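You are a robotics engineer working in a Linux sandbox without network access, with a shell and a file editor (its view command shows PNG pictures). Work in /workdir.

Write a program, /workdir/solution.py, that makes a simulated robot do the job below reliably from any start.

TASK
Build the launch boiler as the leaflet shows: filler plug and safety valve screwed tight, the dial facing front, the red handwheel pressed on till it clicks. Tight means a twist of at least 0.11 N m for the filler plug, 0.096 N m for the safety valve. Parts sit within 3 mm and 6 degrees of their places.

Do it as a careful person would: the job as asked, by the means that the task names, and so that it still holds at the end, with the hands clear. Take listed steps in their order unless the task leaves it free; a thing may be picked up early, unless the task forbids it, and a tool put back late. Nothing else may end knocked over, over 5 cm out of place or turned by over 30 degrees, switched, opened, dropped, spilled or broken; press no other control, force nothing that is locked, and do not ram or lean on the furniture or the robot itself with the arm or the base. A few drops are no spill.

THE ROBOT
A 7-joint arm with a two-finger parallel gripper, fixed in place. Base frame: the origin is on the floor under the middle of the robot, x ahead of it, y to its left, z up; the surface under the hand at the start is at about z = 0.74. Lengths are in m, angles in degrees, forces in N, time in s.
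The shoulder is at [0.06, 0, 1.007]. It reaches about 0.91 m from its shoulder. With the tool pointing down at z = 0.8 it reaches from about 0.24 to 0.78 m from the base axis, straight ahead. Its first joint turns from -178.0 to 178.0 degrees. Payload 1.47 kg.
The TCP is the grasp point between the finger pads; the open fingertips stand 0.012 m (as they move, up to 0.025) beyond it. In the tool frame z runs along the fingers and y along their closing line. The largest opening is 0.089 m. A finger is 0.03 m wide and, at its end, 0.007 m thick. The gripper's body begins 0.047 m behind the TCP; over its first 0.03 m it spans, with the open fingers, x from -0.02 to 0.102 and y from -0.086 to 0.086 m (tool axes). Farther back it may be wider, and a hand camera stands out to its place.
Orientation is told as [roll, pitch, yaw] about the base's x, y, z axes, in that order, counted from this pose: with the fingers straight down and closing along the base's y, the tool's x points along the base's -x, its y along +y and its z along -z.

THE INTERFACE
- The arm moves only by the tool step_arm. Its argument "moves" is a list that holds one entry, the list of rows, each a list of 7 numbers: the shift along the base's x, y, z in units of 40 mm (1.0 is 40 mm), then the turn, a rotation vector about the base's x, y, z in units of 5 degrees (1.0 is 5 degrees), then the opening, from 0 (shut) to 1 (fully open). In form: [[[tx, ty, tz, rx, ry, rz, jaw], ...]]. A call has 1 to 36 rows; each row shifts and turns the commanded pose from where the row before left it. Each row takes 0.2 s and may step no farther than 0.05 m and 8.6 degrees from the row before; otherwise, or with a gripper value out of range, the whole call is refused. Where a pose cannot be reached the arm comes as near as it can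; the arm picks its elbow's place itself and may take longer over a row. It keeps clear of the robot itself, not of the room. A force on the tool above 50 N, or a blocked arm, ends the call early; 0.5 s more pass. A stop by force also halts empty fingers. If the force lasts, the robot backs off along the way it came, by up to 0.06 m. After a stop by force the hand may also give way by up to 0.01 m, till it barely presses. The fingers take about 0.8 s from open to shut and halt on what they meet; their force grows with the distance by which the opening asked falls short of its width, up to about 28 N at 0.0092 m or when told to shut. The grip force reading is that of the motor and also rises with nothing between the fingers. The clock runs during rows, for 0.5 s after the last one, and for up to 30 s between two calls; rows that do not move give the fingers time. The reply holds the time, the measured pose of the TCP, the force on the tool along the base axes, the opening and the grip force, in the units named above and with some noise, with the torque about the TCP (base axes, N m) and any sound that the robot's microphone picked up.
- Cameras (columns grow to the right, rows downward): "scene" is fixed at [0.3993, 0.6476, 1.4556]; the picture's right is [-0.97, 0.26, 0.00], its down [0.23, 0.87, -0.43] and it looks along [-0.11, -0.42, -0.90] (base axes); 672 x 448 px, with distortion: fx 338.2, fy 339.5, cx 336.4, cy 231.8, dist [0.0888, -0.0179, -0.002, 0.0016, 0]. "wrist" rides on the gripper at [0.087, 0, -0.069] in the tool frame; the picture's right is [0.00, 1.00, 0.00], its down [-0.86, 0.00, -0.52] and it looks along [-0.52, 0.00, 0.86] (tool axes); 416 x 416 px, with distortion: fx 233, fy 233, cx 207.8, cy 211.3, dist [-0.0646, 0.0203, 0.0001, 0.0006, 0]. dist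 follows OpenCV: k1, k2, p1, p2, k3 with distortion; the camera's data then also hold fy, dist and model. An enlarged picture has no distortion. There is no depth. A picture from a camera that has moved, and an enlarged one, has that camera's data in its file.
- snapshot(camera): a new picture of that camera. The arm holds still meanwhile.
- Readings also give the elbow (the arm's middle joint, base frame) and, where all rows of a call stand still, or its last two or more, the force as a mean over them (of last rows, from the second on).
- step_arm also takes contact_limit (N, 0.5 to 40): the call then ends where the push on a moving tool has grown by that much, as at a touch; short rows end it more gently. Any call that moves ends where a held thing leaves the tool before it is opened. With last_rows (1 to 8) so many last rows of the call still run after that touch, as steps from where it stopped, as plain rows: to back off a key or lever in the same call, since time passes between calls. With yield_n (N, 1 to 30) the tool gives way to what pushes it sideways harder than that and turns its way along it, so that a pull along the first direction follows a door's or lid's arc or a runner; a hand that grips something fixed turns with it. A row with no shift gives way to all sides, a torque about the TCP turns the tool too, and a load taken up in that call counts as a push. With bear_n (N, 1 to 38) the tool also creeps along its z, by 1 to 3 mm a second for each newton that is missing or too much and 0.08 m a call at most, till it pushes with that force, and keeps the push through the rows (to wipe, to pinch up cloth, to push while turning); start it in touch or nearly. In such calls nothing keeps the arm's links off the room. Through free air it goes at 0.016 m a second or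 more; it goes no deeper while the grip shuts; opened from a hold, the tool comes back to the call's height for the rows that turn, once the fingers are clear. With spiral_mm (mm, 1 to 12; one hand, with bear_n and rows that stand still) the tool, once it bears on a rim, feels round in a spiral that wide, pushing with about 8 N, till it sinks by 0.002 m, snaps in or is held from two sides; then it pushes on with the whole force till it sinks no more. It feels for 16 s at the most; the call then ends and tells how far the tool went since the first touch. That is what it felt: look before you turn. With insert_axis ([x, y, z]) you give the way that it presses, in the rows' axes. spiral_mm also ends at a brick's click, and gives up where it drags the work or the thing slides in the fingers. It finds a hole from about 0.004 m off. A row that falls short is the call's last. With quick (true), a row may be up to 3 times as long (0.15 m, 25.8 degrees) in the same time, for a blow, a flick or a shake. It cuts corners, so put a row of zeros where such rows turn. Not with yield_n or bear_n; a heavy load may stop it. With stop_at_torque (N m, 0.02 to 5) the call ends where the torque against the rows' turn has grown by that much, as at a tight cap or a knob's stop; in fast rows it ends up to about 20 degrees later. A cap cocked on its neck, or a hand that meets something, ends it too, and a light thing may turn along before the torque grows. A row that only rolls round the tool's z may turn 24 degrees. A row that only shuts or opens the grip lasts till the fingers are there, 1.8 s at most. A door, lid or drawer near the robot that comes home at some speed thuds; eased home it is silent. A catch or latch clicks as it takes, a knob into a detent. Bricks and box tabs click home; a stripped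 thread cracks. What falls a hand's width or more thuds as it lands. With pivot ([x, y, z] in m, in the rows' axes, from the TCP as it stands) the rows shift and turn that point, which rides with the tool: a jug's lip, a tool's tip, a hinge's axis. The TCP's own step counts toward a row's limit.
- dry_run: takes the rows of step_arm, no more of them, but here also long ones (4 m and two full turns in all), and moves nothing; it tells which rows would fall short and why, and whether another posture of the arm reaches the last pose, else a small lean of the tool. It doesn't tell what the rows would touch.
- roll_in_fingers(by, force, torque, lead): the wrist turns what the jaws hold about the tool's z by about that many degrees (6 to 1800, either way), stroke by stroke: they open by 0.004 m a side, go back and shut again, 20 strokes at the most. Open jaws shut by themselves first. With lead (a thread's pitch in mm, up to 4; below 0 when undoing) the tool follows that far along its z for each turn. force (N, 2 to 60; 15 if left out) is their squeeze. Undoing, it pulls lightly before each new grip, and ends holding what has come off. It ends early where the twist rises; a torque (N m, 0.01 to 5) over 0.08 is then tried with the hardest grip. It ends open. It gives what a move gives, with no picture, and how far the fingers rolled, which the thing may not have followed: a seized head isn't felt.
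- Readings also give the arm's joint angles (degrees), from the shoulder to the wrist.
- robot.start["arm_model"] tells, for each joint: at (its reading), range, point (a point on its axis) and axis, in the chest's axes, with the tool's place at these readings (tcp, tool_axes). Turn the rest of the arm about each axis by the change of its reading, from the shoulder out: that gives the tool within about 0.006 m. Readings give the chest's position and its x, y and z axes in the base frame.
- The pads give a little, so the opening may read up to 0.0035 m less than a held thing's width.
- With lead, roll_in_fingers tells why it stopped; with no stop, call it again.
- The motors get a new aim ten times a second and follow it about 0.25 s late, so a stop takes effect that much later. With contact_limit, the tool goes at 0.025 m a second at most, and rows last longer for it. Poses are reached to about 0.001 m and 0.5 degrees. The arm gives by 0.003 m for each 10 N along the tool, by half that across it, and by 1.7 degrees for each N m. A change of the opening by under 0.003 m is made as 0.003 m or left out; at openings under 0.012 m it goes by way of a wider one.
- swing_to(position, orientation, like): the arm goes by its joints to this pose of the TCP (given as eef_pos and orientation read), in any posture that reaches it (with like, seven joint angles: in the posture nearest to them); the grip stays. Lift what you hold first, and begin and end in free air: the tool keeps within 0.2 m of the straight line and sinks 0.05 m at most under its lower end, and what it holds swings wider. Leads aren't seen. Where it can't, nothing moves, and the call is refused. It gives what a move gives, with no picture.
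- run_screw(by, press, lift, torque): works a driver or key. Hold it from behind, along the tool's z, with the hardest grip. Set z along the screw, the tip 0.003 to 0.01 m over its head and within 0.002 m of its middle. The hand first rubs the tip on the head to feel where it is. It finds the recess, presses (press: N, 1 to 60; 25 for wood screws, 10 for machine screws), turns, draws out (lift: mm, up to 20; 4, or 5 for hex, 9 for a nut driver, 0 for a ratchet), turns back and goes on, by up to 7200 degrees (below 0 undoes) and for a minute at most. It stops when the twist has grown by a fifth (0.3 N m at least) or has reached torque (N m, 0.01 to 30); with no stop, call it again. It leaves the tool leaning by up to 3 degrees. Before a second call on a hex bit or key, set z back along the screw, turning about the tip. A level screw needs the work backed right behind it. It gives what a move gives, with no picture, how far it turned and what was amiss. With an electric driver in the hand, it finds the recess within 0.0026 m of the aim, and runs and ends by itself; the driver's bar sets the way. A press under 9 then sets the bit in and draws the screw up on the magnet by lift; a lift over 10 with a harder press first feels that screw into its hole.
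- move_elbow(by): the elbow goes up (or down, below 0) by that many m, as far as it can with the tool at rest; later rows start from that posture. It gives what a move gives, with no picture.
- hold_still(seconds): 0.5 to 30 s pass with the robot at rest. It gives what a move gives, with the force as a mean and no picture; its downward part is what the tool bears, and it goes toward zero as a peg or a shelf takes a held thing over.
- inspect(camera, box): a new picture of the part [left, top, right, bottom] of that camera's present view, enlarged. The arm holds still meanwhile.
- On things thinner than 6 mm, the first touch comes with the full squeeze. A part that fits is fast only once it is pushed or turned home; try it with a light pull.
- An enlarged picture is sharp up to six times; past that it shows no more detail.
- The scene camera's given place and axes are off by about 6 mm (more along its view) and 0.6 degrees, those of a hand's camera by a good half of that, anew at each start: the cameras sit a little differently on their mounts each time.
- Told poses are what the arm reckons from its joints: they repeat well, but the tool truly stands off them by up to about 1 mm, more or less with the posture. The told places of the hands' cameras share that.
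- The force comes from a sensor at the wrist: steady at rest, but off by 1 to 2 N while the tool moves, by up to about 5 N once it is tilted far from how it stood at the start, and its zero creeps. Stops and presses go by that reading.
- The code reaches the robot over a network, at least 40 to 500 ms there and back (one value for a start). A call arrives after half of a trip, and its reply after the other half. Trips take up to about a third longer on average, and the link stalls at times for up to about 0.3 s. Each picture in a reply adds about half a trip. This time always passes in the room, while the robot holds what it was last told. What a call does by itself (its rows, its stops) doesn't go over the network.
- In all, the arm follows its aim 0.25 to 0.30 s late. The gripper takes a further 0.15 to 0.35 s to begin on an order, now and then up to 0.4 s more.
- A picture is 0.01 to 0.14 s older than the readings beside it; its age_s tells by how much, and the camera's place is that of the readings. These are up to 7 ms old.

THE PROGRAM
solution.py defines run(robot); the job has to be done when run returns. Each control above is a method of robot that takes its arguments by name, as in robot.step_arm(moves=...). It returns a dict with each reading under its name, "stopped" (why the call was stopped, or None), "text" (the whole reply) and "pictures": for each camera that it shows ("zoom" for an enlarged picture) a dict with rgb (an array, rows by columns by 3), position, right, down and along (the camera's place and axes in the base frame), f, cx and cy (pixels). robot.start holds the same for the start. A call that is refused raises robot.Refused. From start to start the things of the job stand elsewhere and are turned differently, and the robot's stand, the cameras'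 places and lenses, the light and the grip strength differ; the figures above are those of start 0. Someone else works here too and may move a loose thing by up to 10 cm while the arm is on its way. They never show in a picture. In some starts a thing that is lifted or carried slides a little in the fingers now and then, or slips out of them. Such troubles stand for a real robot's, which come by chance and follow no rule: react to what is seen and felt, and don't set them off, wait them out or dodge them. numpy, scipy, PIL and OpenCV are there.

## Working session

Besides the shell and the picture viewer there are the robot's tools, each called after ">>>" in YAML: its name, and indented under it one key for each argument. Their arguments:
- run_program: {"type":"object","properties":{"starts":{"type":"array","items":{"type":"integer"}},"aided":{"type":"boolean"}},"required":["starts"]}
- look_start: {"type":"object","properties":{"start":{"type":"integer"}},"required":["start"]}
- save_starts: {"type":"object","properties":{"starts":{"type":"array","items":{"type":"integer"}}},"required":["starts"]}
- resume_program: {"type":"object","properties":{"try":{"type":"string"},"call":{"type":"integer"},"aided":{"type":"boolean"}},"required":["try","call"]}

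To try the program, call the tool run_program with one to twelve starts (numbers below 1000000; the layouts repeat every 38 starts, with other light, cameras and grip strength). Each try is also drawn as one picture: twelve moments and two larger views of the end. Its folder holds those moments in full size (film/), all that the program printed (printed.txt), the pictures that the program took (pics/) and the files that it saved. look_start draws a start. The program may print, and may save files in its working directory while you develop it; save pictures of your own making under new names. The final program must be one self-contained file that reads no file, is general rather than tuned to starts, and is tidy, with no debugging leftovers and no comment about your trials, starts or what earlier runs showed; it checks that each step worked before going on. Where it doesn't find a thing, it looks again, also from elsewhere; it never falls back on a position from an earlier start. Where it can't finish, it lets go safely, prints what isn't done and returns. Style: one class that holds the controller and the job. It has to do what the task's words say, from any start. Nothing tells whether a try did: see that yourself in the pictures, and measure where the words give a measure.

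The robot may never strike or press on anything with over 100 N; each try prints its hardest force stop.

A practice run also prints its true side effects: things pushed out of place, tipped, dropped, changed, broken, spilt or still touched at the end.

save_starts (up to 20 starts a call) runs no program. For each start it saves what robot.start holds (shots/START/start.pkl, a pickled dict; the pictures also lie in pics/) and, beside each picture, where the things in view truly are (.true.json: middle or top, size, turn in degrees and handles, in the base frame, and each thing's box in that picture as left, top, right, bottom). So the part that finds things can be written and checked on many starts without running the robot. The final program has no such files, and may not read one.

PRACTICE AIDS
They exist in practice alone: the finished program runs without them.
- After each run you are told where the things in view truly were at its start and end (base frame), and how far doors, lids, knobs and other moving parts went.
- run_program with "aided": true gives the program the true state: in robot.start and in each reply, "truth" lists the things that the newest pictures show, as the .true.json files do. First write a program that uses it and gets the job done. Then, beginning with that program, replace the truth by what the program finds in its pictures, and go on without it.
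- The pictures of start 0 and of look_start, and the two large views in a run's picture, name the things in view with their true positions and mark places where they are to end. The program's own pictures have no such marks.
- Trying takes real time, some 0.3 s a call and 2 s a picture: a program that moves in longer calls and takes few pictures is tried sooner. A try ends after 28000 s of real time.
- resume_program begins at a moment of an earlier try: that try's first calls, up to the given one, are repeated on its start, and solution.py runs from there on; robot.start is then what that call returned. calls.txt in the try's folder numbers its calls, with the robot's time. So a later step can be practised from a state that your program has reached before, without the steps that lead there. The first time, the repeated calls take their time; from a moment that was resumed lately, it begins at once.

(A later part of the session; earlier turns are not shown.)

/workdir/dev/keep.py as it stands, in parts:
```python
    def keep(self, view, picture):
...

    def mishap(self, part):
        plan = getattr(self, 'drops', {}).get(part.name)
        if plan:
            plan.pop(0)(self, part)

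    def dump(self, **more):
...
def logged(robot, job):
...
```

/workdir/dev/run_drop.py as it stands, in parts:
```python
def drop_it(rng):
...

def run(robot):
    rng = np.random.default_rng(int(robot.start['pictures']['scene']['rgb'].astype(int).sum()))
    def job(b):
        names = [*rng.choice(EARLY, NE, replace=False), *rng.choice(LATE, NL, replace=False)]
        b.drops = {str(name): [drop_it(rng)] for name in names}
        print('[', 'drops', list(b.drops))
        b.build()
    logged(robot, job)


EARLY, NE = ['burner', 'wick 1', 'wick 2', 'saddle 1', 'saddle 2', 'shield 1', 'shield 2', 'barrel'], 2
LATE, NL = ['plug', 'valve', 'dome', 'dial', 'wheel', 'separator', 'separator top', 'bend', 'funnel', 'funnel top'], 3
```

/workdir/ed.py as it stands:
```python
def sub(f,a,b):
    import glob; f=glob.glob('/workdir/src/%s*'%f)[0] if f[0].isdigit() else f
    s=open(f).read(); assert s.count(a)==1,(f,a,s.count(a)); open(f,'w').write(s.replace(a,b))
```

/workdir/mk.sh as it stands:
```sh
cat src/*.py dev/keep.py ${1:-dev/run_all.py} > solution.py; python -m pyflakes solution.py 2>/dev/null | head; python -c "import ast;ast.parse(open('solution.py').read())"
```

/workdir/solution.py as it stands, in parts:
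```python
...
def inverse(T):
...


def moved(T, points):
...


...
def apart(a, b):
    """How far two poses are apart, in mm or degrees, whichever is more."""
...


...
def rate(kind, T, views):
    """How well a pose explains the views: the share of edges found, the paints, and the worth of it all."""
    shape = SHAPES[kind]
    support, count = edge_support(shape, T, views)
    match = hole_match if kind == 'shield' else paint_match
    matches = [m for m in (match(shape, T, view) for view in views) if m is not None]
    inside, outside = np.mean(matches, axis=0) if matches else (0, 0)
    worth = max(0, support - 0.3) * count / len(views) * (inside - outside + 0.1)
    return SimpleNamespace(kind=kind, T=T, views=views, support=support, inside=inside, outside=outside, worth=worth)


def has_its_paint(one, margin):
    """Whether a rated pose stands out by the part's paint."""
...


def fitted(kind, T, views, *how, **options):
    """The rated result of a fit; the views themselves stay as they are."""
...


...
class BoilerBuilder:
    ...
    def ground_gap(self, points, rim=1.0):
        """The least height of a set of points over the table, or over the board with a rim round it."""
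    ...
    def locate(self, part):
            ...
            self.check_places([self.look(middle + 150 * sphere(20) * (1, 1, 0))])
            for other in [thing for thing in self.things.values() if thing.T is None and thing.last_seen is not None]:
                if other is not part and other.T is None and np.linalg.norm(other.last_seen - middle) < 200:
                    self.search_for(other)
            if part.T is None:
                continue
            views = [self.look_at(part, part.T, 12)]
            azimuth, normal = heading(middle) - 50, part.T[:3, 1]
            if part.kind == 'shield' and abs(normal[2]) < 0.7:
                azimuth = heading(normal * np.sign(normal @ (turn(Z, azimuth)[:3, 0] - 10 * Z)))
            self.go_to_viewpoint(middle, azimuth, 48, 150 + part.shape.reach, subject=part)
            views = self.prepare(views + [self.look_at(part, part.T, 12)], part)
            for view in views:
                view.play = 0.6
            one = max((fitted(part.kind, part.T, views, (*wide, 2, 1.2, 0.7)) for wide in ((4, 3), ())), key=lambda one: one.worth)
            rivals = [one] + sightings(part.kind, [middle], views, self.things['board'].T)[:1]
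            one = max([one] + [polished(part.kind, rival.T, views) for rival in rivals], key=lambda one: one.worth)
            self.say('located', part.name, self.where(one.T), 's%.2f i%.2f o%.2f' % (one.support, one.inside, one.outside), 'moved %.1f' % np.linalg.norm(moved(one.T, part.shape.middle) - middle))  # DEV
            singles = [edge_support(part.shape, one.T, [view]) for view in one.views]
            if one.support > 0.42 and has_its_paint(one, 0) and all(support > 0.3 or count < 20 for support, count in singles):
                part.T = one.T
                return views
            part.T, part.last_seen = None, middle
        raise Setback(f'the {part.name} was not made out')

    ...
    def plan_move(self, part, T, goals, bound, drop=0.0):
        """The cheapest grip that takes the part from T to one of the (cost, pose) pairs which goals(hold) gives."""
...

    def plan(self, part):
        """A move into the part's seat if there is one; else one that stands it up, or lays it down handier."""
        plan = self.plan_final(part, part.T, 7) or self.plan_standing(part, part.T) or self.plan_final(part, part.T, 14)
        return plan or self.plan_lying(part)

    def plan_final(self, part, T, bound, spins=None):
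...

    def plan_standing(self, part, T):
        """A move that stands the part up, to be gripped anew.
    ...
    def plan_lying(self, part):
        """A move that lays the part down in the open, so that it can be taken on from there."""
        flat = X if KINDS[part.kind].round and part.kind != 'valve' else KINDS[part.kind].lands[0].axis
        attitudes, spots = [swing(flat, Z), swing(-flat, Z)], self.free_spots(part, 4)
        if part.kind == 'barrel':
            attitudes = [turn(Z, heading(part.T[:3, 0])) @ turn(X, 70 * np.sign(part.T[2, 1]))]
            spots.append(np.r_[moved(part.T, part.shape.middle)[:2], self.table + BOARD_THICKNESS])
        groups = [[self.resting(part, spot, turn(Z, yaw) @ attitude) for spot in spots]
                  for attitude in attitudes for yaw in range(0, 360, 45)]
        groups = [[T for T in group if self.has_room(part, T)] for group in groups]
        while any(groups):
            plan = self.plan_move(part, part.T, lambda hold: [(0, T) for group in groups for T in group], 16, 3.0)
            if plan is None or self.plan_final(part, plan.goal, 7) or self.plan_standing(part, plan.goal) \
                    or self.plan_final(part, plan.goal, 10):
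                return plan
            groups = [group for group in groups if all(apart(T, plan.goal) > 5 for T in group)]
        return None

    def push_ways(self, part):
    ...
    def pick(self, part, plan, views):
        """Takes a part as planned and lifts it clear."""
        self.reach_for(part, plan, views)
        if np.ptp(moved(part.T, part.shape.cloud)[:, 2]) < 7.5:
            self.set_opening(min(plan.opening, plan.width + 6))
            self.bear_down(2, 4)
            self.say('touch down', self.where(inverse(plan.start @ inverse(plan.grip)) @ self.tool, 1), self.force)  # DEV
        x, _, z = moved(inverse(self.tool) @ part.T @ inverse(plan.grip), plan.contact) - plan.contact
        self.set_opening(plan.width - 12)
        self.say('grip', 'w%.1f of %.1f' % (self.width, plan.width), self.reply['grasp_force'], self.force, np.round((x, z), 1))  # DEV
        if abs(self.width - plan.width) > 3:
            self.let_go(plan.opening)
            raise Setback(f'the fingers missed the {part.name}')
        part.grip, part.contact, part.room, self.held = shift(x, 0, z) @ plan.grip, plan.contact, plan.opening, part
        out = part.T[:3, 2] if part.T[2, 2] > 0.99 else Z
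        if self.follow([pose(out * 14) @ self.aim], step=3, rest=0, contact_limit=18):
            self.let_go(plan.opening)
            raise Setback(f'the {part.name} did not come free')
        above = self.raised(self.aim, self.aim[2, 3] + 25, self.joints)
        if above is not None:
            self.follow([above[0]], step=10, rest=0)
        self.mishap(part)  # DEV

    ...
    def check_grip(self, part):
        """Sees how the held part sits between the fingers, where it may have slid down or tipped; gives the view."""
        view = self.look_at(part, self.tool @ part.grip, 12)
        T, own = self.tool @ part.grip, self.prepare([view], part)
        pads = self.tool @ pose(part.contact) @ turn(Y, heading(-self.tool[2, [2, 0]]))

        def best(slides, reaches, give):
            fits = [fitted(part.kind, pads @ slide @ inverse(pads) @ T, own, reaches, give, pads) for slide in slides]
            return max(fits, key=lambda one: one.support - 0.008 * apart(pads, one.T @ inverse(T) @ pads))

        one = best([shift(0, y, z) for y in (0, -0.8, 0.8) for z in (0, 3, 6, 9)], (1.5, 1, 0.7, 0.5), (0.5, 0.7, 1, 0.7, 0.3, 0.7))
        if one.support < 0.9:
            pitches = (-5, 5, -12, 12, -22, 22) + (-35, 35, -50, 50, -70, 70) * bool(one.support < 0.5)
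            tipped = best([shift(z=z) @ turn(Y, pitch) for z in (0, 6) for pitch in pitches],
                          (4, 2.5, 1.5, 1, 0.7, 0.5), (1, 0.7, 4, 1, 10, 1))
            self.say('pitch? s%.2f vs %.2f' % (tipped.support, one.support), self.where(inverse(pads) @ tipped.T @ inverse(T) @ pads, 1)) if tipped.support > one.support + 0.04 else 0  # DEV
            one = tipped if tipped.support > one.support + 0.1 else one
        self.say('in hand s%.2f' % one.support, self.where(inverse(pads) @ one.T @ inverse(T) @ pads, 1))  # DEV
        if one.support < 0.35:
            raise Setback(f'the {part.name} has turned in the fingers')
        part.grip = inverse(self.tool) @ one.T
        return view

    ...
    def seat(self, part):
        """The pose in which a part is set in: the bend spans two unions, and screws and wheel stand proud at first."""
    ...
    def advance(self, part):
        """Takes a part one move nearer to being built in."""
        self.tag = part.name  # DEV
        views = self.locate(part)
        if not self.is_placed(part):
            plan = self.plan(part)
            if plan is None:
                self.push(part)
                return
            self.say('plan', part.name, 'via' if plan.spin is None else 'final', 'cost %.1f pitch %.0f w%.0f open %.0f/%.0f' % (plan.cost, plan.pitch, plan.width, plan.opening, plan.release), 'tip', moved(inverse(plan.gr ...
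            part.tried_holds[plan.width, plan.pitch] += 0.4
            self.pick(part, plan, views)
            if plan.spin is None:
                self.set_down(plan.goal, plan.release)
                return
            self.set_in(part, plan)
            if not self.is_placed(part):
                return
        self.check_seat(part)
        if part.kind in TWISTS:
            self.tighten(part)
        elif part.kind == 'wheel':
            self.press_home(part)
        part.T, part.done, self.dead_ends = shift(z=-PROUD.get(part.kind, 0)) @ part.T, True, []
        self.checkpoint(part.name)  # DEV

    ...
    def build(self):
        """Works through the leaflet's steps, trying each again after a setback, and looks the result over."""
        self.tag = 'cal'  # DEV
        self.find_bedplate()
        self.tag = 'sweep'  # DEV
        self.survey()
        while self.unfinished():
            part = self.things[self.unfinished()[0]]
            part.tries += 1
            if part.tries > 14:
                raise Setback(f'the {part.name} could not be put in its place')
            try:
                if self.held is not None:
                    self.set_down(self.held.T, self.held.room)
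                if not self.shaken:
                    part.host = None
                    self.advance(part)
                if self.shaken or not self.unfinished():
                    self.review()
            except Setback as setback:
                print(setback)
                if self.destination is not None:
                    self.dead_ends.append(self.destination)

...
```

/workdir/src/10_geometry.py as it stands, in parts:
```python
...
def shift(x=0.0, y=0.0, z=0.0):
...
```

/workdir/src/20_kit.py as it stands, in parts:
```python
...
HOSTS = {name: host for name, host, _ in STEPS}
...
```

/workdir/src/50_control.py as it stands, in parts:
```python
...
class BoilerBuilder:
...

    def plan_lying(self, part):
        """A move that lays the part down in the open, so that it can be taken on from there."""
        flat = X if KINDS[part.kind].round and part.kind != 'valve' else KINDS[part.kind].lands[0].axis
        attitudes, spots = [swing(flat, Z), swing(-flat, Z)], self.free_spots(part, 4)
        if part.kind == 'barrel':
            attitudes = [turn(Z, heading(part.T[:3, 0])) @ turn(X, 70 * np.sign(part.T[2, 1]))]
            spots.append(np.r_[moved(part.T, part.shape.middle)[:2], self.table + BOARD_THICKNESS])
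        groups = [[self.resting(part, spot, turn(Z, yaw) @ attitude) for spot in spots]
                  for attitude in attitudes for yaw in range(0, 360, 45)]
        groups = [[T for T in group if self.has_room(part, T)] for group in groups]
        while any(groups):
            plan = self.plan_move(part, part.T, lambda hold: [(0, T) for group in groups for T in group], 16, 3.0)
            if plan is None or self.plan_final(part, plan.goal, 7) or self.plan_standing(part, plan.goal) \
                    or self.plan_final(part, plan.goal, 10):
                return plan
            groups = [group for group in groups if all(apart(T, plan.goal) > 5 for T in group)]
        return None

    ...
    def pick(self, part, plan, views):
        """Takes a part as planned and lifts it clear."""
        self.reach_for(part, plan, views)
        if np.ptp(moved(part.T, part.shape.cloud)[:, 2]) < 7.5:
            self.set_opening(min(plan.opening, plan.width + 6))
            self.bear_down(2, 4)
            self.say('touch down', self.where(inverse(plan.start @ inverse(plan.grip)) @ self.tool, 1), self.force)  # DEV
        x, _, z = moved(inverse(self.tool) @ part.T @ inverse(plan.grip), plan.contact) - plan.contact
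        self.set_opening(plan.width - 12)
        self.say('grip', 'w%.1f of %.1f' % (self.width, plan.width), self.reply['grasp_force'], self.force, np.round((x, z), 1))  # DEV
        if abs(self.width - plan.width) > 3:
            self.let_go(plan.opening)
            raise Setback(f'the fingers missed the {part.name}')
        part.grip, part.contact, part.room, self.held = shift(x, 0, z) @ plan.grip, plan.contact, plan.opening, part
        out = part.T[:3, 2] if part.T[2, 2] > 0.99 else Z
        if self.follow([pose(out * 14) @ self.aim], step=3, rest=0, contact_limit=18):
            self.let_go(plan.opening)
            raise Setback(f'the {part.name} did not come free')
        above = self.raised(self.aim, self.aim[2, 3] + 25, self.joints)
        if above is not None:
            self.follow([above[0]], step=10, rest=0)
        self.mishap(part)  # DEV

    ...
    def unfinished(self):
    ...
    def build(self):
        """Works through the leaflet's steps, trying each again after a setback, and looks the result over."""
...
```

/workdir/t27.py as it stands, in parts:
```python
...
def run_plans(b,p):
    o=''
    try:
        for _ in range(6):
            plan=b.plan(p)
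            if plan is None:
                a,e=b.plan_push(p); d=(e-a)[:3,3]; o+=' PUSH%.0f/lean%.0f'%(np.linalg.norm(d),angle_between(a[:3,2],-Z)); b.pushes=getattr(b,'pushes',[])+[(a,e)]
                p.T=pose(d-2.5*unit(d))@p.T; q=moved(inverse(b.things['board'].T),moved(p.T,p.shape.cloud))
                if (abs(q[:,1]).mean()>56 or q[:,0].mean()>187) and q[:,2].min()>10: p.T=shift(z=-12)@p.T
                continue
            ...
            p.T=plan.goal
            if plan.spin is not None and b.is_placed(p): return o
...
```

```bash
cd /workdir && python - <<'E'
from ed import sub
sub('50',"if part.kind == 'shield' and abs(normal[2]) < 0.7:","if part.kind in ('shield', 'bend') and abs(normal[2]) < 0.7:")
sub('50',"""            if one.support > 0.42 and has_its_paint(one, 0) and all(support > 0.3 or count < 20 for support, count in singles):
""","""            if one.support > max(0.42, 0.95 - one.inside + one.outside) and has_its_paint(one, 0) \\
                    and all(support > 0.3 or count < 20 for support, count in singles):
""")
sub('37',"return SimpleNamespace(kind=kind, T=T, views=views, support=support, inside","return SimpleNamespace(kind=kind, T=T, views=views, support=support, count=count, inside")
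sub('50',"""        def best(slides, reaches, give):
            fits = [fitted(part.kind, pads @ slide @ inverse(pads) @ T, own, reaches, give, pads) for slide in slides]
            return max(""","""        def best(slides, reaches, give, edges=1):
            fits = [fitted(part.kind, pads @ slide @ inverse(pads) @ T, own, reaches, give, pads) for slide in slides]
            for one in fits:
                one.support *= min(1, one.count / max(edges, 1)) ** 0.5
            return max(""")
sub('50',"(4, 2.5, 1.5, 1, 0.7, 0.5), (1, 0.7, 4, 1, 10, 1))","(4, 2.5, 1.5, 1, 0.7, 0.5), (1, 0.7, 4, 1, 10, 1), min(one.count, 90))")
sub('50',"""        if np.ptp(moved(part.T, part.shape.cloud)[:, 2]) < 7.5:
""","""        if np.ptp(moved(part.T, part.shape.cloud)[:, 2]) < 7.5 or self.ground_gap(moved(self.tool, [plan.contact])) < 6:
""")
sub('50',"if part.tries > 14:","if part.tries > 20:")
sub('50',"""        while any(groups):
            plan = self.plan_move(part, part.T, lambda hold: [(0, T) for group in groups for T in group], 16, 3.0)
            if plan is None or self.plan_final(part, plan.goal, 7) or self.plan_standing(part, plan.goal) \\
                    or self.plan_final(part, plan.goal, 10):
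                return plan
            groups = [group for group in groups if all(apart(T, plan.goal) > 5 for T in group)]
        return None
""","""        best, bound = None, 30
        while any(groups) and (best is None or bound - best.cost > 6):
            plan = self.plan_move(part, part.T, lambda hold: [(0, T) for group in groups for T in group], min(16, bound - 3), 3.0)
            if plan is None:
                break
            sequel = self.plan_onward(part, plan.goal, 10)
            if sequel and plan.cost + sequel.cost < bound:
                best, bound = plan, plan.cost + sequel.cost
            groups = [group for group in groups if all(apart(T, plan.goal) > 5 for T in group)]
        return best
""")
sub('50','''    def plan(self, part):
        """A move into the part's seat if there is one; else one that stands it up, or lays it down handier."""
        plan = self.plan_final(part, part.T, 7) or self.plan_standing(part, part.T) or self.plan_final(part, part.T, 14)
        return plan or self.plan_lying(part)
''','''    def plan_onward(self, part, T, bound):
        """An easy move into the part's seat if there is one; else one that stands it up; else a harder one into its seat."""
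        return self.plan_final(part, T, 7) or self.plan_standing(part, T) or self.plan_final(part, T, bound)
''')
sub('50',"plan = self.plan(part)\n","plan = self.plan_onward(part, part.T, 14) or self.plan_lying(part)\n")
E
grep -n "\.plan(" *.py src/*.py dev/*.py | grep -v solution.py; sed -i 's/plan=b.plan(p)/plan=b.plan_onward(p,p.T,14) or b.plan_lying(p)/' t27.py t21.py; (python t27.py 2 10 bend & python t27.py 5 10 bend; wait)
```

```text
t12.py:18:                plan=b.plan(p,b.things[host].T@seat); o+=' %s%.1f/%.0f'%('' if plan.final else 'via ',plan.cost,plan.pitch)
t18.py:3:plan=b.plan(part,b.seat(part)); print(plan.cost,plan.pitch,plan.opening)
t21.py:9:                plan=b.plan(p)
t27.py:32:            plan=b.plan(p)
t31.py:10:    b.plan_move=spy; b.plan(p)
t48.py:4:    plan=b.plan(p); print(plan.cost,plan.pitch,plan.width)
dev/x1.py:6:    views = b.locate(part); plan = b.plan(part, host.T @ seat); b.pick(part, plan, views)
5 bend : d[-.-1..1] via 12.4/-30/w46 0.9/0/w6 | d[-.1..1] via 4.6/98/w52 via 6.6/30/w46 0.9/0/w6 (30s) | d[-.1..1] via 13.0/30/w46 0.9/0/w6 | d[.1..1] via 4.3/98/w52 via 6.6/30/w46 0.9/0/w6 (21s) | d[.-1..1] via 4.4/-98/w52 via 6.6/-30/w46 0.9/0/w6 (28s) | d[-.-1..1] via 4.8/-98/w46 via 7.5/-30/w46 0.9/0/w6 (22s) | d[.1..1] via 9.0/30/w46 0.9/0/w6 | d[.-1..1] via 8.6/-30/w46 0.9/0/w6 | d[.-1..1] via 4.6/-98/w52 via 6.6/-30/w46 0.9/0/w6 (29s) | d[-.1..1] via 4.8/90/w52 via 7.0/30/w46 0.9/0/w6 (24s)
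2 bend : d[-.-1..1] via 4.2/-98/w52 via 8.5/-30/w46 1.3/0/w6 (33s) | d[-.1..1] via 4.2/98/w52 via 8.5/30/w46 1.3/0/w6 (34s) | d[.1..1] via 4.2/98/w52 via 8.5/30/w46 1.3/0/w6 (34s) | d[-.-1..1] via 8.4/-98/w52 via 7.4/-30/w46 1.3/0/w6 (27s) | d[-.1..1] via 14.5/30/w46 1.3/0/w6 | d[-.1..1] via 4.7/90/w52 via 8.9/30/w46 1.3/0/w6 (28s) | d[.1..1] via 4.4/98/w52 via 8.5/30/w46 1.3/0/w6 (35s) | d[-.1..1] via 4.6/98/w52 via 8.5/30/w46 1.3/0/w6 (24s) | d[.-1..1] via 4.2/-90/w52 via 8.9/-30/w46 1.3/0/w6 (26s) | d[.1..1] via 4.4/98/w52 via 8.5/30/w46 1.3/0/w6 (24s)
```

```bash
cd /workdir && python - <<'E'
from ed import sub
sub('50','''    def plan_lying(self, part):
        """A move that lays the part down in the open, so that it can be taken on from there."""
''','''    def plan(self, part):
        """The next move for a part; if going on from where it lies is hard, one that lays it down handier."""
        plan = self.plan_onward(part, part.T, 14)
        if plan is None or plan.cost > 10.5:
            return self.plan_lying(part, plan.cost + 2 if plan else 30) or plan
        return plan

    def plan_lying(self, part, bound):
        """A move that lays the part down in the open, and costs less than the bound together with the move after it."""
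''')
sub('50',"        best, bound = None, 30\n","        best = None\n")
sub('50',"plan = self.plan_onward(part, part.T, 14) or self.plan_lying(part)\n","plan = self.plan(part)\n")
sub('50',"self.mishap(part)  # DEV","self.mishap(part, plan)  # DEV")
sub('dev/keep.py',"""    def mishap(self, part):
        plan = getattr(self, 'drops', {}).get(part.name)
        if plan:
            plan.pop(0)(self, part)
""","""    def mishap(self, part, plan):
        drops = getattr(self, 'drops', {}).get(part.name)
        if drops and plan.spin is not None:
            part.tries = 0; part.tried_holds.clear()
            drops.pop(0)(self, part)
""")
s=open('dev/run_drop.py').read()
s=s[:s.index('def run(robot)')]+'''def run(robot):
    rng = np.random.default_rng(int(robot.start['pictures']['scene']['rgb'].astype(int).sum()))
    def job(b):
        w = np.array(list(WEIGHTS.values()), float)
        b.drops = {}
        for name in rng.choice(list(WEIGHTS), COUNT, p=w / w.sum()): b.drops.setdefault(str(name), []).append(drop_it(rng))
        print('[', 'drops', {k: len(v) for k, v in b.drops.items()})
        skipped, todo = [], b.unfinished
        b.unfinished = lambda: [n for n in todo() if n not in skipped]
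        try:
            while True:
                try:
                    return b.build()
                except Setback as setback:
                    print('GAVE UP', setback)
                    name = b.unfinished()[0]
                    if name in ('barrel', 'saddle 1', 'saddle 2') or 'bedplate' in str(setback): raise
                    gone = [name] + [n for n in HOSTS if HOSTS[n] == name] + ['bend'] * name.startswith('sep')
                    skipped += gone
                    if b.things[name].T is None: b.things[name].T = shift(z=-500); b.things[name].last_seen = None
                    b.find_bedplate = b.survey = lambda: None
        finally:
            b.unfinished = todo
    logged(robot, job)


COUNT = 9
WEIGHTS = {'burner': 1, 'wick 1': 0.7, 'wick 2': 0.7, 'saddle 1': 1, 'saddle 2': 1, 'shield 1': 1, 'shield 2': 1.2, 'barrel': 1, 'plug': 1, 'valve': 1,
           'dome': 1, 'dial': 1.3, 'wheel': 1, 'separator': 1, 'separator top': 1, 'bend': 3, 'funnel': 1, 'funnel top': 1}
'''
open('dev/run_many.py','w').write(s)
E
sed -i 's/plan=b.plan_onward(p,p.T,14) or b.plan_lying(p)/plan=b.plan(p)/' t27.py t21.py; sh mk.sh dev/run_many.py; (python t27.py 5 4 bend shield & python t27.py 7 3 dial saddle barrel valve; wait); rm -rf src_025; cp -r src src_025
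```

```text
7 saddle 1 : d[-1...] via 2.4/90/w72 4.9/52/w72 (18s) | d[-1.-..] via 4.0/98/w58 4.9/52/w72 | d[-1.-.-.] via 6.2/82/w72 0.9/0/w12
7 barrel : d[.-.7-.7] 4.2/0/w54 | d[-.-.9.5] via 3.2/165/w54 via 5.4/15/w54 2.6/0/w54 | d[..7-.7] 4.4/0/w54
7 valve : d[.9-.5.] 6.2/45/w18 | d[.1..] via 3.9/90/w18 5.2/45/w18 | d[-.9.5.] via 2.6/90/w18 5.2/45/w18 (19s)
7 dial : d[.1.-.] 6.8/8/w30 | d[1..-.3] 3.1/-38/w12 | d[-1..-.3] 3.1/38/w12
5 shield 1 : d[-.-1..] via 12.4/-165/w50 6.0/-60/w4 (102s) | d[-.1..] PUSH20/lean0 via 6.3/0/w50 via 9.1/22/w50 6.0/60/w4 (113s) | d[-.-1..] via 11.8/-165/w50 6.0/-60/w4 (91s) | d[-.-1..] via 4.9/180/w50 via 9.1/-158/w50 6.0/-60/w4 (104s)
5 bend : d[.-1..1] via 4.8/-90/w52 via 7.0/-30/w46 0.9/0/w6 (17s) | d[-.1..1] via 4.3/98/w52 via 6.6/30/w46 0.9/0/w6 (24s) | d[.-1..1] via 4.3/-90/w52 via 7.0/-30/w46 0.9/0/w6 (27s) | d[.-1..1] via 5.8/-98/w52 via 6.6/-30/w46 0.9/0/w6 (20s)
```

>>> run_program:
  starts: [167,168,169,170,171,172,173,174,175,176]

```text
start 167: the program ran to its end; ended at 5584 s after 2946 calls; force stops 0; side effects: none; picture: runs/025_start167/film.png
truly, at the start (base frame, m): spirit burner middle [0.175, 0.421, 0.758], turned -50.0 degrees; ceramic wick middle [0.362, 0.421, 0.76], turned -66.0 degrees; black boiler saddle middle [0.395, 0.571, 0.781], turned -45.0 degrees; pierced side shield middle [0.233, 0.53, 0.777], turned -45.0 degrees; ceramic wick middle [0.252, 0.355, 0.748], turned 34.0 degrees; black boiler saddle middle [0.354, 0.612, 0.781], turned -45.0 degrees; pierced side shield middle [0.27, 0.567, 0.777], turned -45.0 degrees; copper boiler barrel middle [0.406, 0.297, 0.793], turned -45.0 degrees; brass steam dome middle [0.635, 0.016, 0.773], turned 7.0 degrees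; pressure dial middle [0.674, 0.203, 0.778], turned -45.0 degrees; black funnel middle [0.614, 0.439, 0.792], turned -14.0 degrees; copper funnel top middle [0.472, 0.134, 0.753], turned -60.0 degrees; oil separator middle [0.339, 0.663, 0.783], turned -29.0 degrees; black separator top middle [0.752, 0.29, 0.765], turned -95.0 degrees; copper exhaust bend middle [0.571, 0.104, 0.777], turned -45.0 degrees; filler plug middle [0.629, 0.247, 0.765], turned -45.0 degrees
truly, at the end (base frame, m): spirit burner middle [0.478, 0.431, 0.776], turned 135.0 degrees; black boiler saddle middle [0.522, 0.388, 0.793], turned -45.0 degrees; pierced side shield middle [0.456, 0.409, 0.789], turned 135.0 degrees; black boiler saddle middle [0.434, 0.475, 0.793], turned -45.0 degrees; pierced side shield middle [0.5, 0.454, 0.789], turned 135.0 degrees; copper boiler barrel middle [0.489, 0.421, 0.835], turned -44.0 degrees; brass steam dome middle [0.512, 0.399, 0.879], turned -58.0 degrees; pressure dial middle [0.42, 0.489, 0.881], turned -45.0 degrees; black funnel middle [0.542, 0.369, 0.898], turned 33.0 degrees; copper funnel top middle [0.542, 0.369, 0.94], turned 177.0 degrees; oil separator middle [0.589, 0.322, 0.795], turned -35.0 degrees; black separator top middle [0.589, 0.322, 0.832], turned -133.0 degrees; copper exhaust bend middle [0.496, 0.297, 0.757], turned 47.0 degrees; filler plug middle [0.448, 0.461, 0.868], turned -67.0 degrees; safety valve middle [0.481, 0.429, 0.874], turned 145.0 degrees; red handwheel middle [0.512, 0.399, 0.896], turned 30.0 degrees
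the wick 2 slipped out of the fingers; the saddle 1 slipped out of the fingers; the barrel slipped out of the fingers; the plug slipped out of the fingers; the dome slipped out of the fingers; the dial slipped out of the fingers; stopped in row 26: the held thing left the tool; the commanded pose is now the measured one; the wheel slipped out of the fingers; the bend slipped out of the fingers x3; GAVE UP the bend could not be put in its place; not done: bend 2946

start 168: the program ran to its end; ended at 3347 s after 1879 calls; force stops 0; side effects: none; picture: runs/025_start168/film.png
truly, at the start (base frame, m): spirit burner middle [0.073, 0.547, 0.764], turned 173.0 degrees; ceramic wick middle [0.222, 0.498, 0.76], turned -159.0 degrees; black boiler saddle middle [0.289, 0.607, 0.781], turned -45.0 degrees; pierced side shield middle [0.127, 0.566, 0.777], turned -45.0 degrees; ceramic wick middle [0.232, 0.731, 0.76], turned 8.0 degrees; black boiler saddle middle [0.247, 0.648, 0.781], turned -45.0 degrees; pierced side shield middle [0.164, 0.602, 0.777], turned -45.0 degrees; copper boiler barrel middle [0.3, 0.332, 0.793], turned -45.0 degrees; brass steam dome middle [0.72, 0.323, 0.755], turned 129.0 degrees; pressure dial middle [0.568, 0.238, 0.778], turned -45.0 degrees; black funnel middle [0.604, 0.351, 0.792], turned 165.0 degrees; copper funnel top middle [0.619, 0.29, 0.762], turned -45.0 degrees; oil separator middle [0.173, 0.427, 0.783], turned -134.0 degrees; black separator top middle [0.521, 0.186, 0.765], turned -45.0 degrees; copper exhaust bend middle [0.465, 0.139, 0.777], turned -45.0 degrees; filler plug middle [0.523, 0.283, 0.765], turned -45.0 degrees
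truly, at the end (base frame, m): spirit burner middle [0.373, 0.467, 0.776], turned -45.0 degrees; black boiler saddle middle [0.416, 0.423, 0.793], turned -45.0 degrees; pierced side shield middle [0.35, 0.445, 0.789], turned 135.0 degrees; black boiler saddle middle [0.328, 0.51, 0.793], turned 135.0 degrees; pierced side shield middle [0.394, 0.489, 0.789], turned 135.0 degrees; copper boiler barrel middle [0.383, 0.456, 0.835], turned -44.0 degrees; brass steam dome middle [0.406, 0.434, 0.879], turned -140.0 degrees; pressure dial middle [0.314, 0.524, 0.881], turned -45.0 degrees; black funnel middle [0.437, 0.404, 0.898], turned -119.0 degrees; copper funnel top middle [0.437, 0.404, 0.94], turned -89.0 degrees; oil separator middle [0.483, 0.356, 0.795], turned 92.0 degrees; black separator top middle [0.482, 0.356, 0.832], turned -50.0 degrees; copper exhaust bend middle [0.469, 0.37, 0.861], turned 133.0 degrees; filler plug middle [0.342, 0.496, 0.868], turned 141.0 degrees; safety valve middle [0.375, 0.464, 0.873], turned -161.0 degrees; red handwheel middle [0.406, 0.434, 0.896], turned 34.0 degrees
the saddle 2 slipped out of the fingers x2; the barrel slipped out of the fingers; the dome slipped out of the fingers x3; the bend slipped out of the fingers x2; the funnel top slipped out of the fingers; the boiler is built 1879

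start 169: the program ran to its end; ended at 3815 s after 1997 calls; force stops 0; side effects: none; picture: runs/025_start169/film.png
truly, at the start (base frame, m): spirit burner middle [0.158, 0.541, 0.755], turned -137.0 degrees; ceramic wick middle [0.27, 0.269, 0.748], turned 135.0 degrees; black boiler saddle middle [0.395, 0.501, 0.781], turned -45.0 degrees; pierced side shield middle [0.233, 0.46, 0.777], turned -45.0 degrees; ceramic wick middle [0.106, 0.447, 0.76], turned 139.0 degrees; black boiler saddle middle [0.354, 0.542, 0.781], turned -45.0 degrees; pierced side shield middle [0.27, 0.496, 0.777], turned -45.0 degrees; copper boiler barrel middle [0.406, 0.226, 0.793], turned -45.0 degrees; brass steam dome middle [0.794, 0.118, 0.773], turned -176.0 degrees; pressure dial middle [0.674, 0.132, 0.778], turned -45.0 degrees; black funnel middle [0.694, 0.274, 0.792], turned -49.0 degrees; copper funnel top middle [0.594, 0.389, 0.762], turned -149.0 degrees; oil separator middle [0.255, 0.332, 0.783], turned 103.0 degrees; black separator top middle [0.619, 0.088, 0.765], turned -73.0 degrees; copper exhaust bend middle [0.571, 0.033, 0.777], turned -45.0 degrees; filler plug middle [0.663, 0.159, 0.763], turned 60.0 degrees
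truly, at the end (base frame, m): spirit burner middle [0.477, 0.361, 0.776], turned 135.0 degrees; black boiler saddle middle [0.522, 0.317, 0.793], turned -45.0 degrees; pierced side shield middle [0.456, 0.339, 0.789], turned -45.0 degrees; black boiler saddle middle [0.434, 0.404, 0.793], turned -45.0 degrees; pierced side shield middle [0.5, 0.383, 0.789], turned 135.0 degrees; copper boiler barrel middle [0.488, 0.351, 0.835], turned -45.0 degrees; brass steam dome middle [0.511, 0.328, 0.879], turned 138.0 degrees; pressure dial middle [0.419, 0.418, 0.881], turned -45.0 degrees; black funnel middle [0.542, 0.298, 0.898], turned 26.0 degrees; copper funnel top middle [0.542, 0.298, 0.94], turned 105.0 degrees; oil separator middle [0.588, 0.25, 0.795], turned -53.0 degrees; black separator top middle [0.587, 0.25, 0.832], turned -32.0 degrees; copper exhaust bend middle [0.574, 0.265, 0.861], turned 132.0 degrees; filler plug middle [0.448, 0.39, 0.868], turned -95.0 degrees; safety valve middle [0.48, 0.358, 0.873], turned -163.0 degrees; red handwheel middle [0.511, 0.328, 0.896], turned 88.0 degrees
the wick 1 slipped out of the fingers; the wick 2 slipped out of the fingers; the shield 2 slipped out of the fingers; the barrel slipped out of the fingers; the valve slipped out of the fingers; the dome slipped out of the fingers; the wheel slipped out of the fingers; the separator slipped out of the fingers x2; the boiler is built 1997

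start 170: the program ran to its end; ended at 3938 s after 1767 calls; force stops 0; side effects: none; picture: runs/025_start170/film.png
truly, at the start (base frame, m): spirit burner middle [0.054, 0.473, 0.759], turned 121.0 degrees; ceramic wick middle [0.188, 0.614, 0.76], turned -115.0 degrees; black boiler saddle middle [0.253, 0.642, 0.781], turned -45.0 degrees; pierced side shield middle [0.092, 0.601, 0.777], turned -45.0 degrees; ceramic wick middle [-0.007, 0.631, 0.748], turned 40.0 degrees; black boiler saddle middle [0.212, 0.683, 0.781], turned -45.0 degrees; pierced side shield middle [0.129, 0.638, 0.777], turned -45.0 degrees; copper boiler barrel middle [0.265, 0.367, 0.793], turned -45.0 degrees; brass steam dome middle [0.494, 0.138, 0.773], turned -78.0 degrees; pressure dial middle [0.532, 0.274, 0.778], turned -45.0 degrees; black funnel middle [0.562, 0.414, 0.792], turned 70.0 degrees; copper funnel top middle [0.584, 0.325, 0.762], turned -45.0 degrees; oil separator middle [0.172, 0.777, 0.783], turned 161.0 degrees; black separator top middle [0.523, 0.358, 0.765], turned 29.0 degrees; copper exhaust bend middle [0.429, 0.175, 0.777], turned -45.0 degrees; filler plug middle [0.488, 0.318, 0.765], turned -45.0 degrees
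truly, at the end (base frame, m): spirit burner middle [0.336, 0.502, 0.776], turned -45.0 degrees; ceramic wick middle [0.319, 0.519, 0.79], turned 33.0 degrees; black boiler saddle middle [0.381, 0.459, 0.793], turned -45.0 degrees; pierced side shield middle [0.315, 0.48, 0.789], turned -45.0 degrees; ceramic wick middle [0.353, 0.486, 0.79], turned -95.0 degrees; black boiler saddle middle [0.292, 0.546, 0.793], turned 135.0 degrees; copper boiler barrel middle [0.346, 0.493, 0.835], turned -44.0 degrees; brass steam dome middle [0.37, 0.47, 0.879], turned 87.0 degrees; pressure dial middle [0.278, 0.56, 0.881], turned -45.0 degrees; black funnel middle [0.4, 0.44, 0.898], turned -170.0 degrees; copper funnel top middle [0.4, 0.44, 0.94], turned 129.0 degrees; oil separator middle [0.293, 0.812, 0.758], turned -137.0 degrees; black separator top middle [0.523, 0.359, 0.765], turned 29.0 degrees; copper exhaust bend middle [0.429, 0.175, 0.777], turned -45.0 degrees; filler plug middle [0.306, 0.532, 0.868], turned -56.0 degrees; safety valve middle [0.339, 0.5, 0.873], turned 131.0 degrees
the wick 1 slipped out of the fingers; the barrel slipped out of the fingers; the plug slipped out of the fingers; the valve slipped out of the fingers; the separator slipped out of the fingers x2; there is no grip for the separator x19; GAVE UP the separator could not be put in its place; the funnel slipped out of the fingers x2; not done: separator, separator top, bend 1767

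start 171: the program ran to its end; ended at 9483 s after 5101 calls; force stops 0; side effects: none; picture: runs/025_start171/film.png
truly, at the start (base frame, m): spirit burner middle [0.217, 0.424, 0.764], turned -155.0 degrees; ceramic wick middle [0.245, 0.63, 0.76], turned 21.0 degrees; black boiler saddle middle [0.359, 0.607, 0.781], turned -45.0 degrees; pierced side shield middle [0.198, 0.566, 0.777], turned -45.0 degrees; ceramic wick middle [0.177, 0.645, 0.76], turned -155.0 degrees; black boiler saddle middle [0.318, 0.648, 0.781], turned -45.0 degrees; pierced side shield middle [0.235, 0.602, 0.777], turned -45.0 degrees; copper boiler barrel middle [0.371, 0.332, 0.793], turned -45.0 degrees; brass steam dome middle [0.587, 0.143, 0.773], turned 3.0 degrees; pressure dial middle [0.639, 0.238, 0.778], turned -45.0 degrees; black funnel middle [0.616, 0.425, 0.792], turned -104.0 degrees; copper funnel top middle [0.475, 0.225, 0.762], turned 121.0 degrees; oil separator middle [0.231, 0.699, 0.783], turned 98.0 degrees; black separator top middle [0.707, 0.33, 0.765], turned -58.0 degrees; copper exhaust bend middle [0.535, 0.139, 0.777], turned -45.0 degrees; filler plug middle [0.594, 0.283, 0.765], turned -45.0 degrees
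truly, at the end (base frame, m): spirit burner middle [0.443, 0.467, 0.776], turned 135.0 degrees; black boiler saddle middle [0.487, 0.424, 0.793], turned -45.0 degrees; pierced side shield middle [0.421, 0.445, 0.789], turned -45.0 degrees; black boiler saddle middle [0.399, 0.511, 0.793], turned -45.0 degrees; pierced side shield middle [0.465, 0.49, 0.789], turned 135.0 degrees; copper boiler barrel middle [0.453, 0.457, 0.835], turned -44.0 degrees; brass steam dome middle [0.476, 0.435, 0.879], turned 98.0 degrees; pressure dial middle [0.384, 0.525, 0.881], turned -45.0 degrees; black funnel middle [0.507, 0.405, 0.898], turned -66.0 degrees; copper funnel top middle [0.507, 0.405, 0.94], turned -137.0 degrees; oil separator middle [0.629, 0.153, 0.77], turned 179.0 degrees; black separator top middle [0.707, 0.33, 0.765], turned -57.0 degrees; copper exhaust bend middle [0.536, 0.14, 0.777], turned -45.0 degrees; filler plug middle [0.413, 0.497, 0.868], turned 171.0 degrees; safety valve middle [0.445, 0.465, 0.873], turned 81.0 degrees; red handwheel middle [0.556, 0.357, 0.769], turned -69.0 degrees
the wick 2 slipped out of the fingers; the saddle 2 slipped out of the fingers; the barrel slipped out of the fingers; the dome slipped out of the fingers; the dial slipped out of the fingers; the wheel slipped out of the fingers; there is no grip for the wheel x17; GAVE UP the wheel could not be put in its place; the separator slipped out of the fingers x2; the separator did not go in x17; the separator has slid too far in the fingers x2; GAVE UP the separator could not be put in its place; the funnel top slipped out of the fingers; not done: wheel, separator, separator top, bend 5101

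start 172: the program ran to its end; ended at 6922 s after 4679 calls; force stops 0; side effects: none; picture: runs/025_start172/film.png
truly, at the start (base frame, m): spirit burner middle [0.103, 0.503, 0.764], turned -123.0 degrees; ceramic wick middle [0.15, 0.389, 0.748], turned -72.0 degrees; black boiler saddle middle [0.359, 0.536, 0.781], turned -45.0 degrees; pierced side shield middle [0.198, 0.495, 0.777], turned -45.0 degrees; ceramic wick middle [0.32, 0.471, 0.76], turned 142.0 degrees; black boiler saddle middle [0.318, 0.577, 0.781], turned -45.0 degrees; pierced side shield middle [0.235, 0.532, 0.777], turned -45.0 degrees; copper boiler barrel middle [0.371, 0.261, 0.793], turned -45.0 degrees; brass steam dome middle [0.855, 0.194, 0.754], turned 130.0 degrees; pressure dial middle [0.629, 0.185, 0.778], turned 51.0 degrees; black funnel middle [0.598, 0.373, 0.792], turned 49.0 degrees; copper funnel top middle [0.666, 0.221, 0.762], turned -53.0 degrees; oil separator middle [0.286, 0.648, 0.783], turned -123.0 degrees; black separator top middle [0.727, 0.279, 0.759], turned 75.0 degrees; copper exhaust bend middle [0.535, 0.069, 0.777], turned -45.0 degrees; filler plug middle [0.594, 0.212, 0.765], turned -45.0 degrees
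truly, at the end (base frame, m): spirit burner middle [0.443, 0.396, 0.776], turned -45.0 degrees; black boiler saddle middle [0.487, 0.353, 0.793], turned -45.0 degrees; pierced side shield middle [0.421, 0.374, 0.789], turned 135.0 degrees; black boiler saddle middle [0.399, 0.44, 0.793], turned -45.0 degrees; pierced side shield middle [0.464, 0.418, 0.789], turned 135.0 degrees; copper boiler barrel middle [0.453, 0.386, 0.835], turned -44.0 degrees; brass steam dome middle [0.476, 0.364, 0.879], turned 162.0 degrees; pressure dial middle [0.384, 0.453, 0.881], turned -44.0 degrees; black funnel middle [0.507, 0.333, 0.898], turned -69.0 degrees; copper funnel top middle [0.508, 0.334, 0.94], turned -21.0 degrees; oil separator middle [0.553, 0.286, 0.795], turned -82.0 degrees; black separator top middle [1.111, 0.328, 0.753], turned 132.0 degrees; copper exhaust bend middle [0.535, 0.069, 0.777], turned -45.0 degrees; filler plug middle [0.85, 0.224, 0.751], turned -27.0 degrees; safety valve middle [0.446, 0.393, 0.874], turned -160.0 degrees; red handwheel middle [0.476, 0.364, 0.896], turned -8.0 degrees
the burner slipped out of the fingers; the wick 1 slipped out of the fingers; the shield 1 slipped out of the fingers; the plug slipped out of the fingers x2; the plug is no longer there x6; the fingers missed the plug x10; there is no grip for the plug x3; GAVE UP the plug could not be put in its place; the fingers met something on the way to the dome; the separator slipped out of the fingers; the separator top was not found x19; the separator top was not made out; GAVE UP the separator top could not be put in its place; the funnel slipped out of the fingers; not done: plug, separator top, bend 4679

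start 173: the program ran to its end; ended at 5434 s after 2638 calls; force stops 0; side effects: none; picture: runs/025_start173/film.png
truly, at the start (base frame, m): spirit burner middle [0.011, 0.601, 0.757], turned -142.0 degrees; ceramic wick middle [0.199, 0.486, 0.76], turned 94.0 degrees; black boiler saddle middle [0.253, 0.571, 0.781], turned -45.0 degrees; pierced side shield middle [0.092, 0.53, 0.777], turned -45.0 degrees; ceramic wick middle [0.022, 0.442, 0.748], turned -88.0 degrees; black boiler saddle middle [0.212, 0.612, 0.781], turned -45.0 degrees; pierced side shield middle [0.129, 0.567, 0.777], turned -45.0 degrees; copper boiler barrel middle [0.265, 0.297, 0.793], turned -45.0 degrees; brass steam dome middle [0.484, 0.037, 0.773], turned 108.0 degrees; pressure dial middle [0.532, 0.203, 0.778], turned -45.0 degrees; black funnel middle [0.464, 0.525, 0.753], turned -42.0 degrees; copper funnel top middle [0.58, 0.33, 0.762], turned 21.0 degrees; oil separator middle [0.202, 0.696, 0.783], turned -18.0 degrees; black separator top middle [0.353, 0.155, 0.765], turned 103.0 degrees; copper exhaust bend middle [0.429, 0.104, 0.777], turned -45.0 degrees; filler plug middle [0.488, 0.247, 0.765], turned -45.0 degrees
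truly, at the end (base frame, m): spirit burner middle [0.337, 0.431, 0.776], turned 135.0 degrees; ceramic wick middle [0.354, 0.414, 0.79], turned -167.0 degrees; black boiler saddle middle [0.381, 0.388, 0.793], turned -45.0 degrees; pierced side shield middle [0.315, 0.41, 0.789], turned -45.0 degrees; ceramic wick middle [0.32, 0.448, 0.79], turned 151.0 degrees; black boiler saddle middle [0.293, 0.475, 0.793], turned -45.0 degrees; pierced side shield middle [0.358, 0.453, 0.789], turned -45.0 degrees; copper boiler barrel middle [0.347, 0.421, 0.835], turned -45.0 degrees; brass steam dome middle [0.371, 0.399, 0.879], turned -162.0 degrees; pressure dial middle [0.279, 0.489, 0.881], turned -45.0 degrees; black funnel middle [0.401, 0.369, 0.898], turned 57.0 degrees; copper funnel top middle [0.402, 0.368, 0.94], turned 125.0 degrees; oil separator middle [0.448, 0.321, 0.795], turned 143.0 degrees; black separator top middle [0.448, 0.321, 0.832], turned 120.0 degrees; copper exhaust bend middle [0.434, 0.335, 0.861], turned 134.0 degrees; filler plug middle [0.307, 0.461, 0.868], turned 96.0 degrees
the burner slipped out of the fingers x2; the shield 2 slipped out of the fingers x2; the barrel slipped out of the fingers; the dial slipped out of the fingers; the dial did not go in x7; the separator top slipped out of the fingers x2; the bend slipped out of the fingers; the boiler is built 2638

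start 174: the program ran to its end; ended at 3175 s after 1754 calls; force stops 0; side effects: none; picture: runs/025_start174/film.png
truly, at the start (base frame, m): spirit burner middle [0.058, 0.568, 0.761], turned -62.0 degrees; ceramic wick middle [0.286, 0.499, 0.76], turned -68.0 degrees; black boiler saddle middle [0.324, 0.571, 0.781], turned -45.0 degrees; pierced side shield middle [0.163, 0.53, 0.777], turned -45.0 degrees; ceramic wick middle [0.244, 0.694, 0.76], turned -67.0 degrees; black boiler saddle middle [0.283, 0.612, 0.781], turned -45.0 degrees; pierced side shield middle [0.199, 0.567, 0.777], turned -45.0 degrees; copper boiler barrel middle [0.335, 0.297, 0.793], turned -45.0 degrees; brass steam dome middle [0.605, 0.11, 0.773], turned 22.0 degrees; pressure dial middle [0.603, 0.203, 0.778], turned -45.0 degrees; black funnel middle [0.44, 0.173, 0.792], turned -49.0 degrees; copper funnel top middle [0.66, 0.275, 0.762], turned 172.0 degrees; oil separator middle [0.314, 0.761, 0.758], turned 133.0 degrees; black separator top middle [0.598, 0.305, 0.765], turned -64.0 degrees; copper exhaust bend middle [0.5, 0.104, 0.777], turned -45.0 degrees; filler plug middle [0.559, 0.247, 0.765], turned -45.0 degrees
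truly, at the end (base frame, m): spirit burner middle [0.408, 0.431, 0.776], turned 135.0 degrees; black boiler saddle middle [0.452, 0.388, 0.793], turned -45.0 degrees; pierced side shield middle [0.386, 0.409, 0.789], turned 135.0 degrees; black boiler saddle middle [0.364, 0.475, 0.793], turned -45.0 degrees; pierced side shield middle [0.43, 0.453, 0.789], turned -45.0 degrees; copper boiler barrel middle [0.418, 0.421, 0.835], turned -44.0 degrees; brass steam dome middle [0.442, 0.398, 0.879], turned -165.0 degrees; pressure dial middle [0.349, 0.488, 0.881], turned -44.0 degrees; black funnel middle [0.472, 0.368, 0.898], turned -173.0 degrees; copper funnel top middle [0.472, 0.368, 0.94], turned -125.0 degrees; oil separator middle [0.518, 0.321, 0.795], turned -173.0 degrees; black separator top middle [0.519, 0.321, 0.832], turned 130.0 degrees; copper exhaust bend middle [0.505, 0.335, 0.861], turned 135.0 degrees; filler plug middle [0.378, 0.46, 0.868], turned 48.0 degrees; safety valve middle [0.411, 0.428, 0.873], turned 80.0 degrees; red handwheel middle [0.442, 0.398, 0.896], turned 13.0 degrees
the wick 1 slipped out of the fingers; the saddle 2 slipped out of the fingers x2; the shield 1 slipped out of the fingers; the shield 2 slipped out of the fingers; the plug slipped out of the fingers; the dome slipped out of the fingers; the bend slipped out of the fingers; the funnel slipped out of the fingers; the boiler is built 1754

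start 175: the program ran to its end; ended at 3625 s after 2442 calls; force stops 0; side effects: none; picture: runs/025_start175/film.png
truly, at the start (base frame, m): spirit burner middle [0.124, 0.389, 0.764], turned 127.0 degrees; ceramic wick middle [0.153, 0.607, 0.76], turned -15.0 degrees; black boiler saddle middle [0.289, 0.536, 0.781], turned -45.0 degrees; pierced side shield middle [0.127, 0.495, 0.777], turned -45.0 degrees; ceramic wick middle [0.264, 0.651, 0.76], turned -155.0 degrees; black boiler saddle middle [0.247, 0.577, 0.781], turned -45.0 degrees; pierced side shield middle [0.164, 0.532, 0.777], turned -45.0 degrees; copper boiler barrel middle [0.3, 0.261, 0.793], turned -45.0 degrees; brass steam dome middle [0.508, -0.023, 0.773], turned 156.0 degrees; pressure dial middle [0.568, 0.168, 0.778], turned -45.0 degrees; black funnel middle [0.503, 0.409, 0.792], turned -126.0 degrees; copper funnel top middle [0.443, 0.196, 0.762], turned -107.0 degrees; oil separator middle [0.203, 0.627, 0.783], turned -45.0 degrees; black separator top middle [0.607, 0.293, 0.765], turned 125.0 degrees; copper exhaust bend middle [0.465, 0.069, 0.777], turned -45.0 degrees; filler plug middle [0.523, 0.212, 0.765], turned -45.0 degrees
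truly, at the end (base frame, m): spirit burner middle [0.372, 0.395, 0.776], turned 135.0 degrees; black boiler saddle middle [0.416, 0.352, 0.793], turned -45.0 degrees; pierced side shield middle [0.35, 0.374, 0.789], turned 135.0 degrees; black boiler saddle middle [0.328, 0.44, 0.793], turned -45.0 degrees; pierced side shield middle [0.394, 0.418, 0.789], turned 135.0 degrees; copper boiler barrel middle [0.382, 0.386, 0.835], turned -46.0 degrees; brass steam dome middle [0.518, -0.016, 0.773], turned 108.0 degrees; pressure dial middle [0.568, 0.168, 0.778], turned -45.0 degrees; black funnel middle [0.503, 0.409, 0.792], turned -126.0 degrees; copper funnel top middle [0.443, 0.196, 0.762], turned -107.0 degrees; oil separator middle [0.203, 0.627, 0.783], turned -45.0 degrees; black separator top middle [0.607, 0.293, 0.765], turned 125.0 degrees; copper exhaust bend middle [0.465, 0.069, 0.777], turned -45.0 degrees; filler plug middle [0.343, 0.426, 0.868], turned 171.0 degrees; safety valve middle [0.375, 0.393, 0.873], turned 126.0 degrees; red handwheel middle [0.748, 0.173, 0.75], turned 98.0 degrees
the burner slipped out of the fingers; the wick 2 slipped out of the fingers; the wick 2 was not found x7; the saddle 1 slipped out of the fingers; the shield 2 slipped out of the fingers; the barrel slipped out of the fingers; CRASH ):; File "solution.py", line 2333, in logged; job(b); ~~~^^^; File "solution.py", line 2375, in job; return b.build(); ~~~~~~~^^; File "solution.py", line 2259, in build; self.advance(part); ~~~~~~~~~~~~^^^^^^; File "solution.py", line 2209, in advance; self.set_in(part, plan); ~~~~~~~~~~~^^^^^^^^^^^^; File "solution.py", line 2085, in set_in; self.lower(goal, entry); ~~~~~~~~~~^^^^^^^^^^^^^; File "solution.py", line 1975, in lower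; force, away = self.force - self.unloaded, (self.tool @ self.held.grip - goal)[:3, 3]; ^^^^^^^^^^^^^^; AttributeError: 'NoneType' object has no attribute 'grip'; ; not done: dome, dial, wheel, separator, separator top, bend, funnel, funnel top 2442

start 176: the program ran to its end; ended at 4164 s after 2204 calls; force stops 0; side effects: none; picture: runs/025_start176/film.png
truly, at the start (base frame, m): spirit burner middle [0.164, 0.528, 0.762], turned 139.0 degrees; ceramic wick middle [0.173, 0.439, 0.748], turned -121.0 degrees; black boiler saddle middle [0.43, 0.536, 0.781], turned -45.0 degrees; pierced side shield middle [0.269, 0.495, 0.777], turned -45.0 degrees; ceramic wick middle [0.286, 0.363, 0.76], turned -64.0 degrees; black boiler saddle middle [0.389, 0.577, 0.781], turned -45.0 degrees; pierced side shield middle [0.305, 0.532, 0.777], turned -45.0 degrees; copper boiler barrel middle [0.442, 0.261, 0.793], turned -45.0 degrees; brass steam dome middle [0.824, 0.125, 0.773], turned 52.0 degrees; pressure dial middle [0.709, 0.168, 0.778], turned -45.0 degrees; black funnel middle [0.718, 0.33, 0.792], turned 117.0 degrees; copper funnel top middle [0.778, 0.256, 0.762], turned -58.0 degrees; oil separator middle [0.291, 0.607, 0.783], turned 98.0 degrees; black separator top middle [0.655, 0.125, 0.765], turned 111.0 degrees; copper exhaust bend middle [0.606, 0.069, 0.777], turned -45.0 degrees; filler plug middle [0.665, 0.212, 0.765], turned -45.0 degrees
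truly, at the end (base frame, m): spirit burner middle [0.513, 0.396, 0.776], turned -45.0 degrees; black boiler saddle middle [0.557, 0.352, 0.793], turned -45.0 degrees; pierced side shield middle [0.491, 0.374, 0.789], turned 135.0 degrees; black boiler saddle middle [0.469, 0.44, 0.793], turned -45.0 degrees; pierced side shield middle [0.535, 0.418, 0.789], turned 135.0 degrees; copper boiler barrel middle [0.523, 0.386, 0.835], turned -45.0 degrees; brass steam dome middle [0.546, 0.363, 0.879], turned 180.0 degrees; pressure dial middle [0.454, 0.453, 0.881], turned -45.0 degrees; black funnel middle [0.576, 0.333, 0.898], turned 135.0 degrees; copper funnel top middle [0.576, 0.333, 0.94], turned -14.0 degrees; oil separator middle [0.623, 0.286, 0.795], turned -14.0 degrees; black separator top middle [0.623, 0.286, 0.832], turned 180.0 degrees; copper exhaust bend middle [0.609, 0.3, 0.861], turned -45.0 degrees; filler plug middle [0.483, 0.426, 0.868], turned 68.0 degrees; safety valve middle [0.515, 0.393, 0.873], turned -164.0 degrees; red handwheel middle [0.546, 0.363, 0.896], turned 106.0 degrees
the burner slipped out of the fingers x2; the shield 1 slipped out of the fingers; the plug slipped out of the fingers; the valve slipped out of the fingers; the dome slipped out of the fingers; the wheel slipped out of the fingers; the bend slipped out of the fingers x3; the funnel top slipped out of the fingers; the boiler is built 2204
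```

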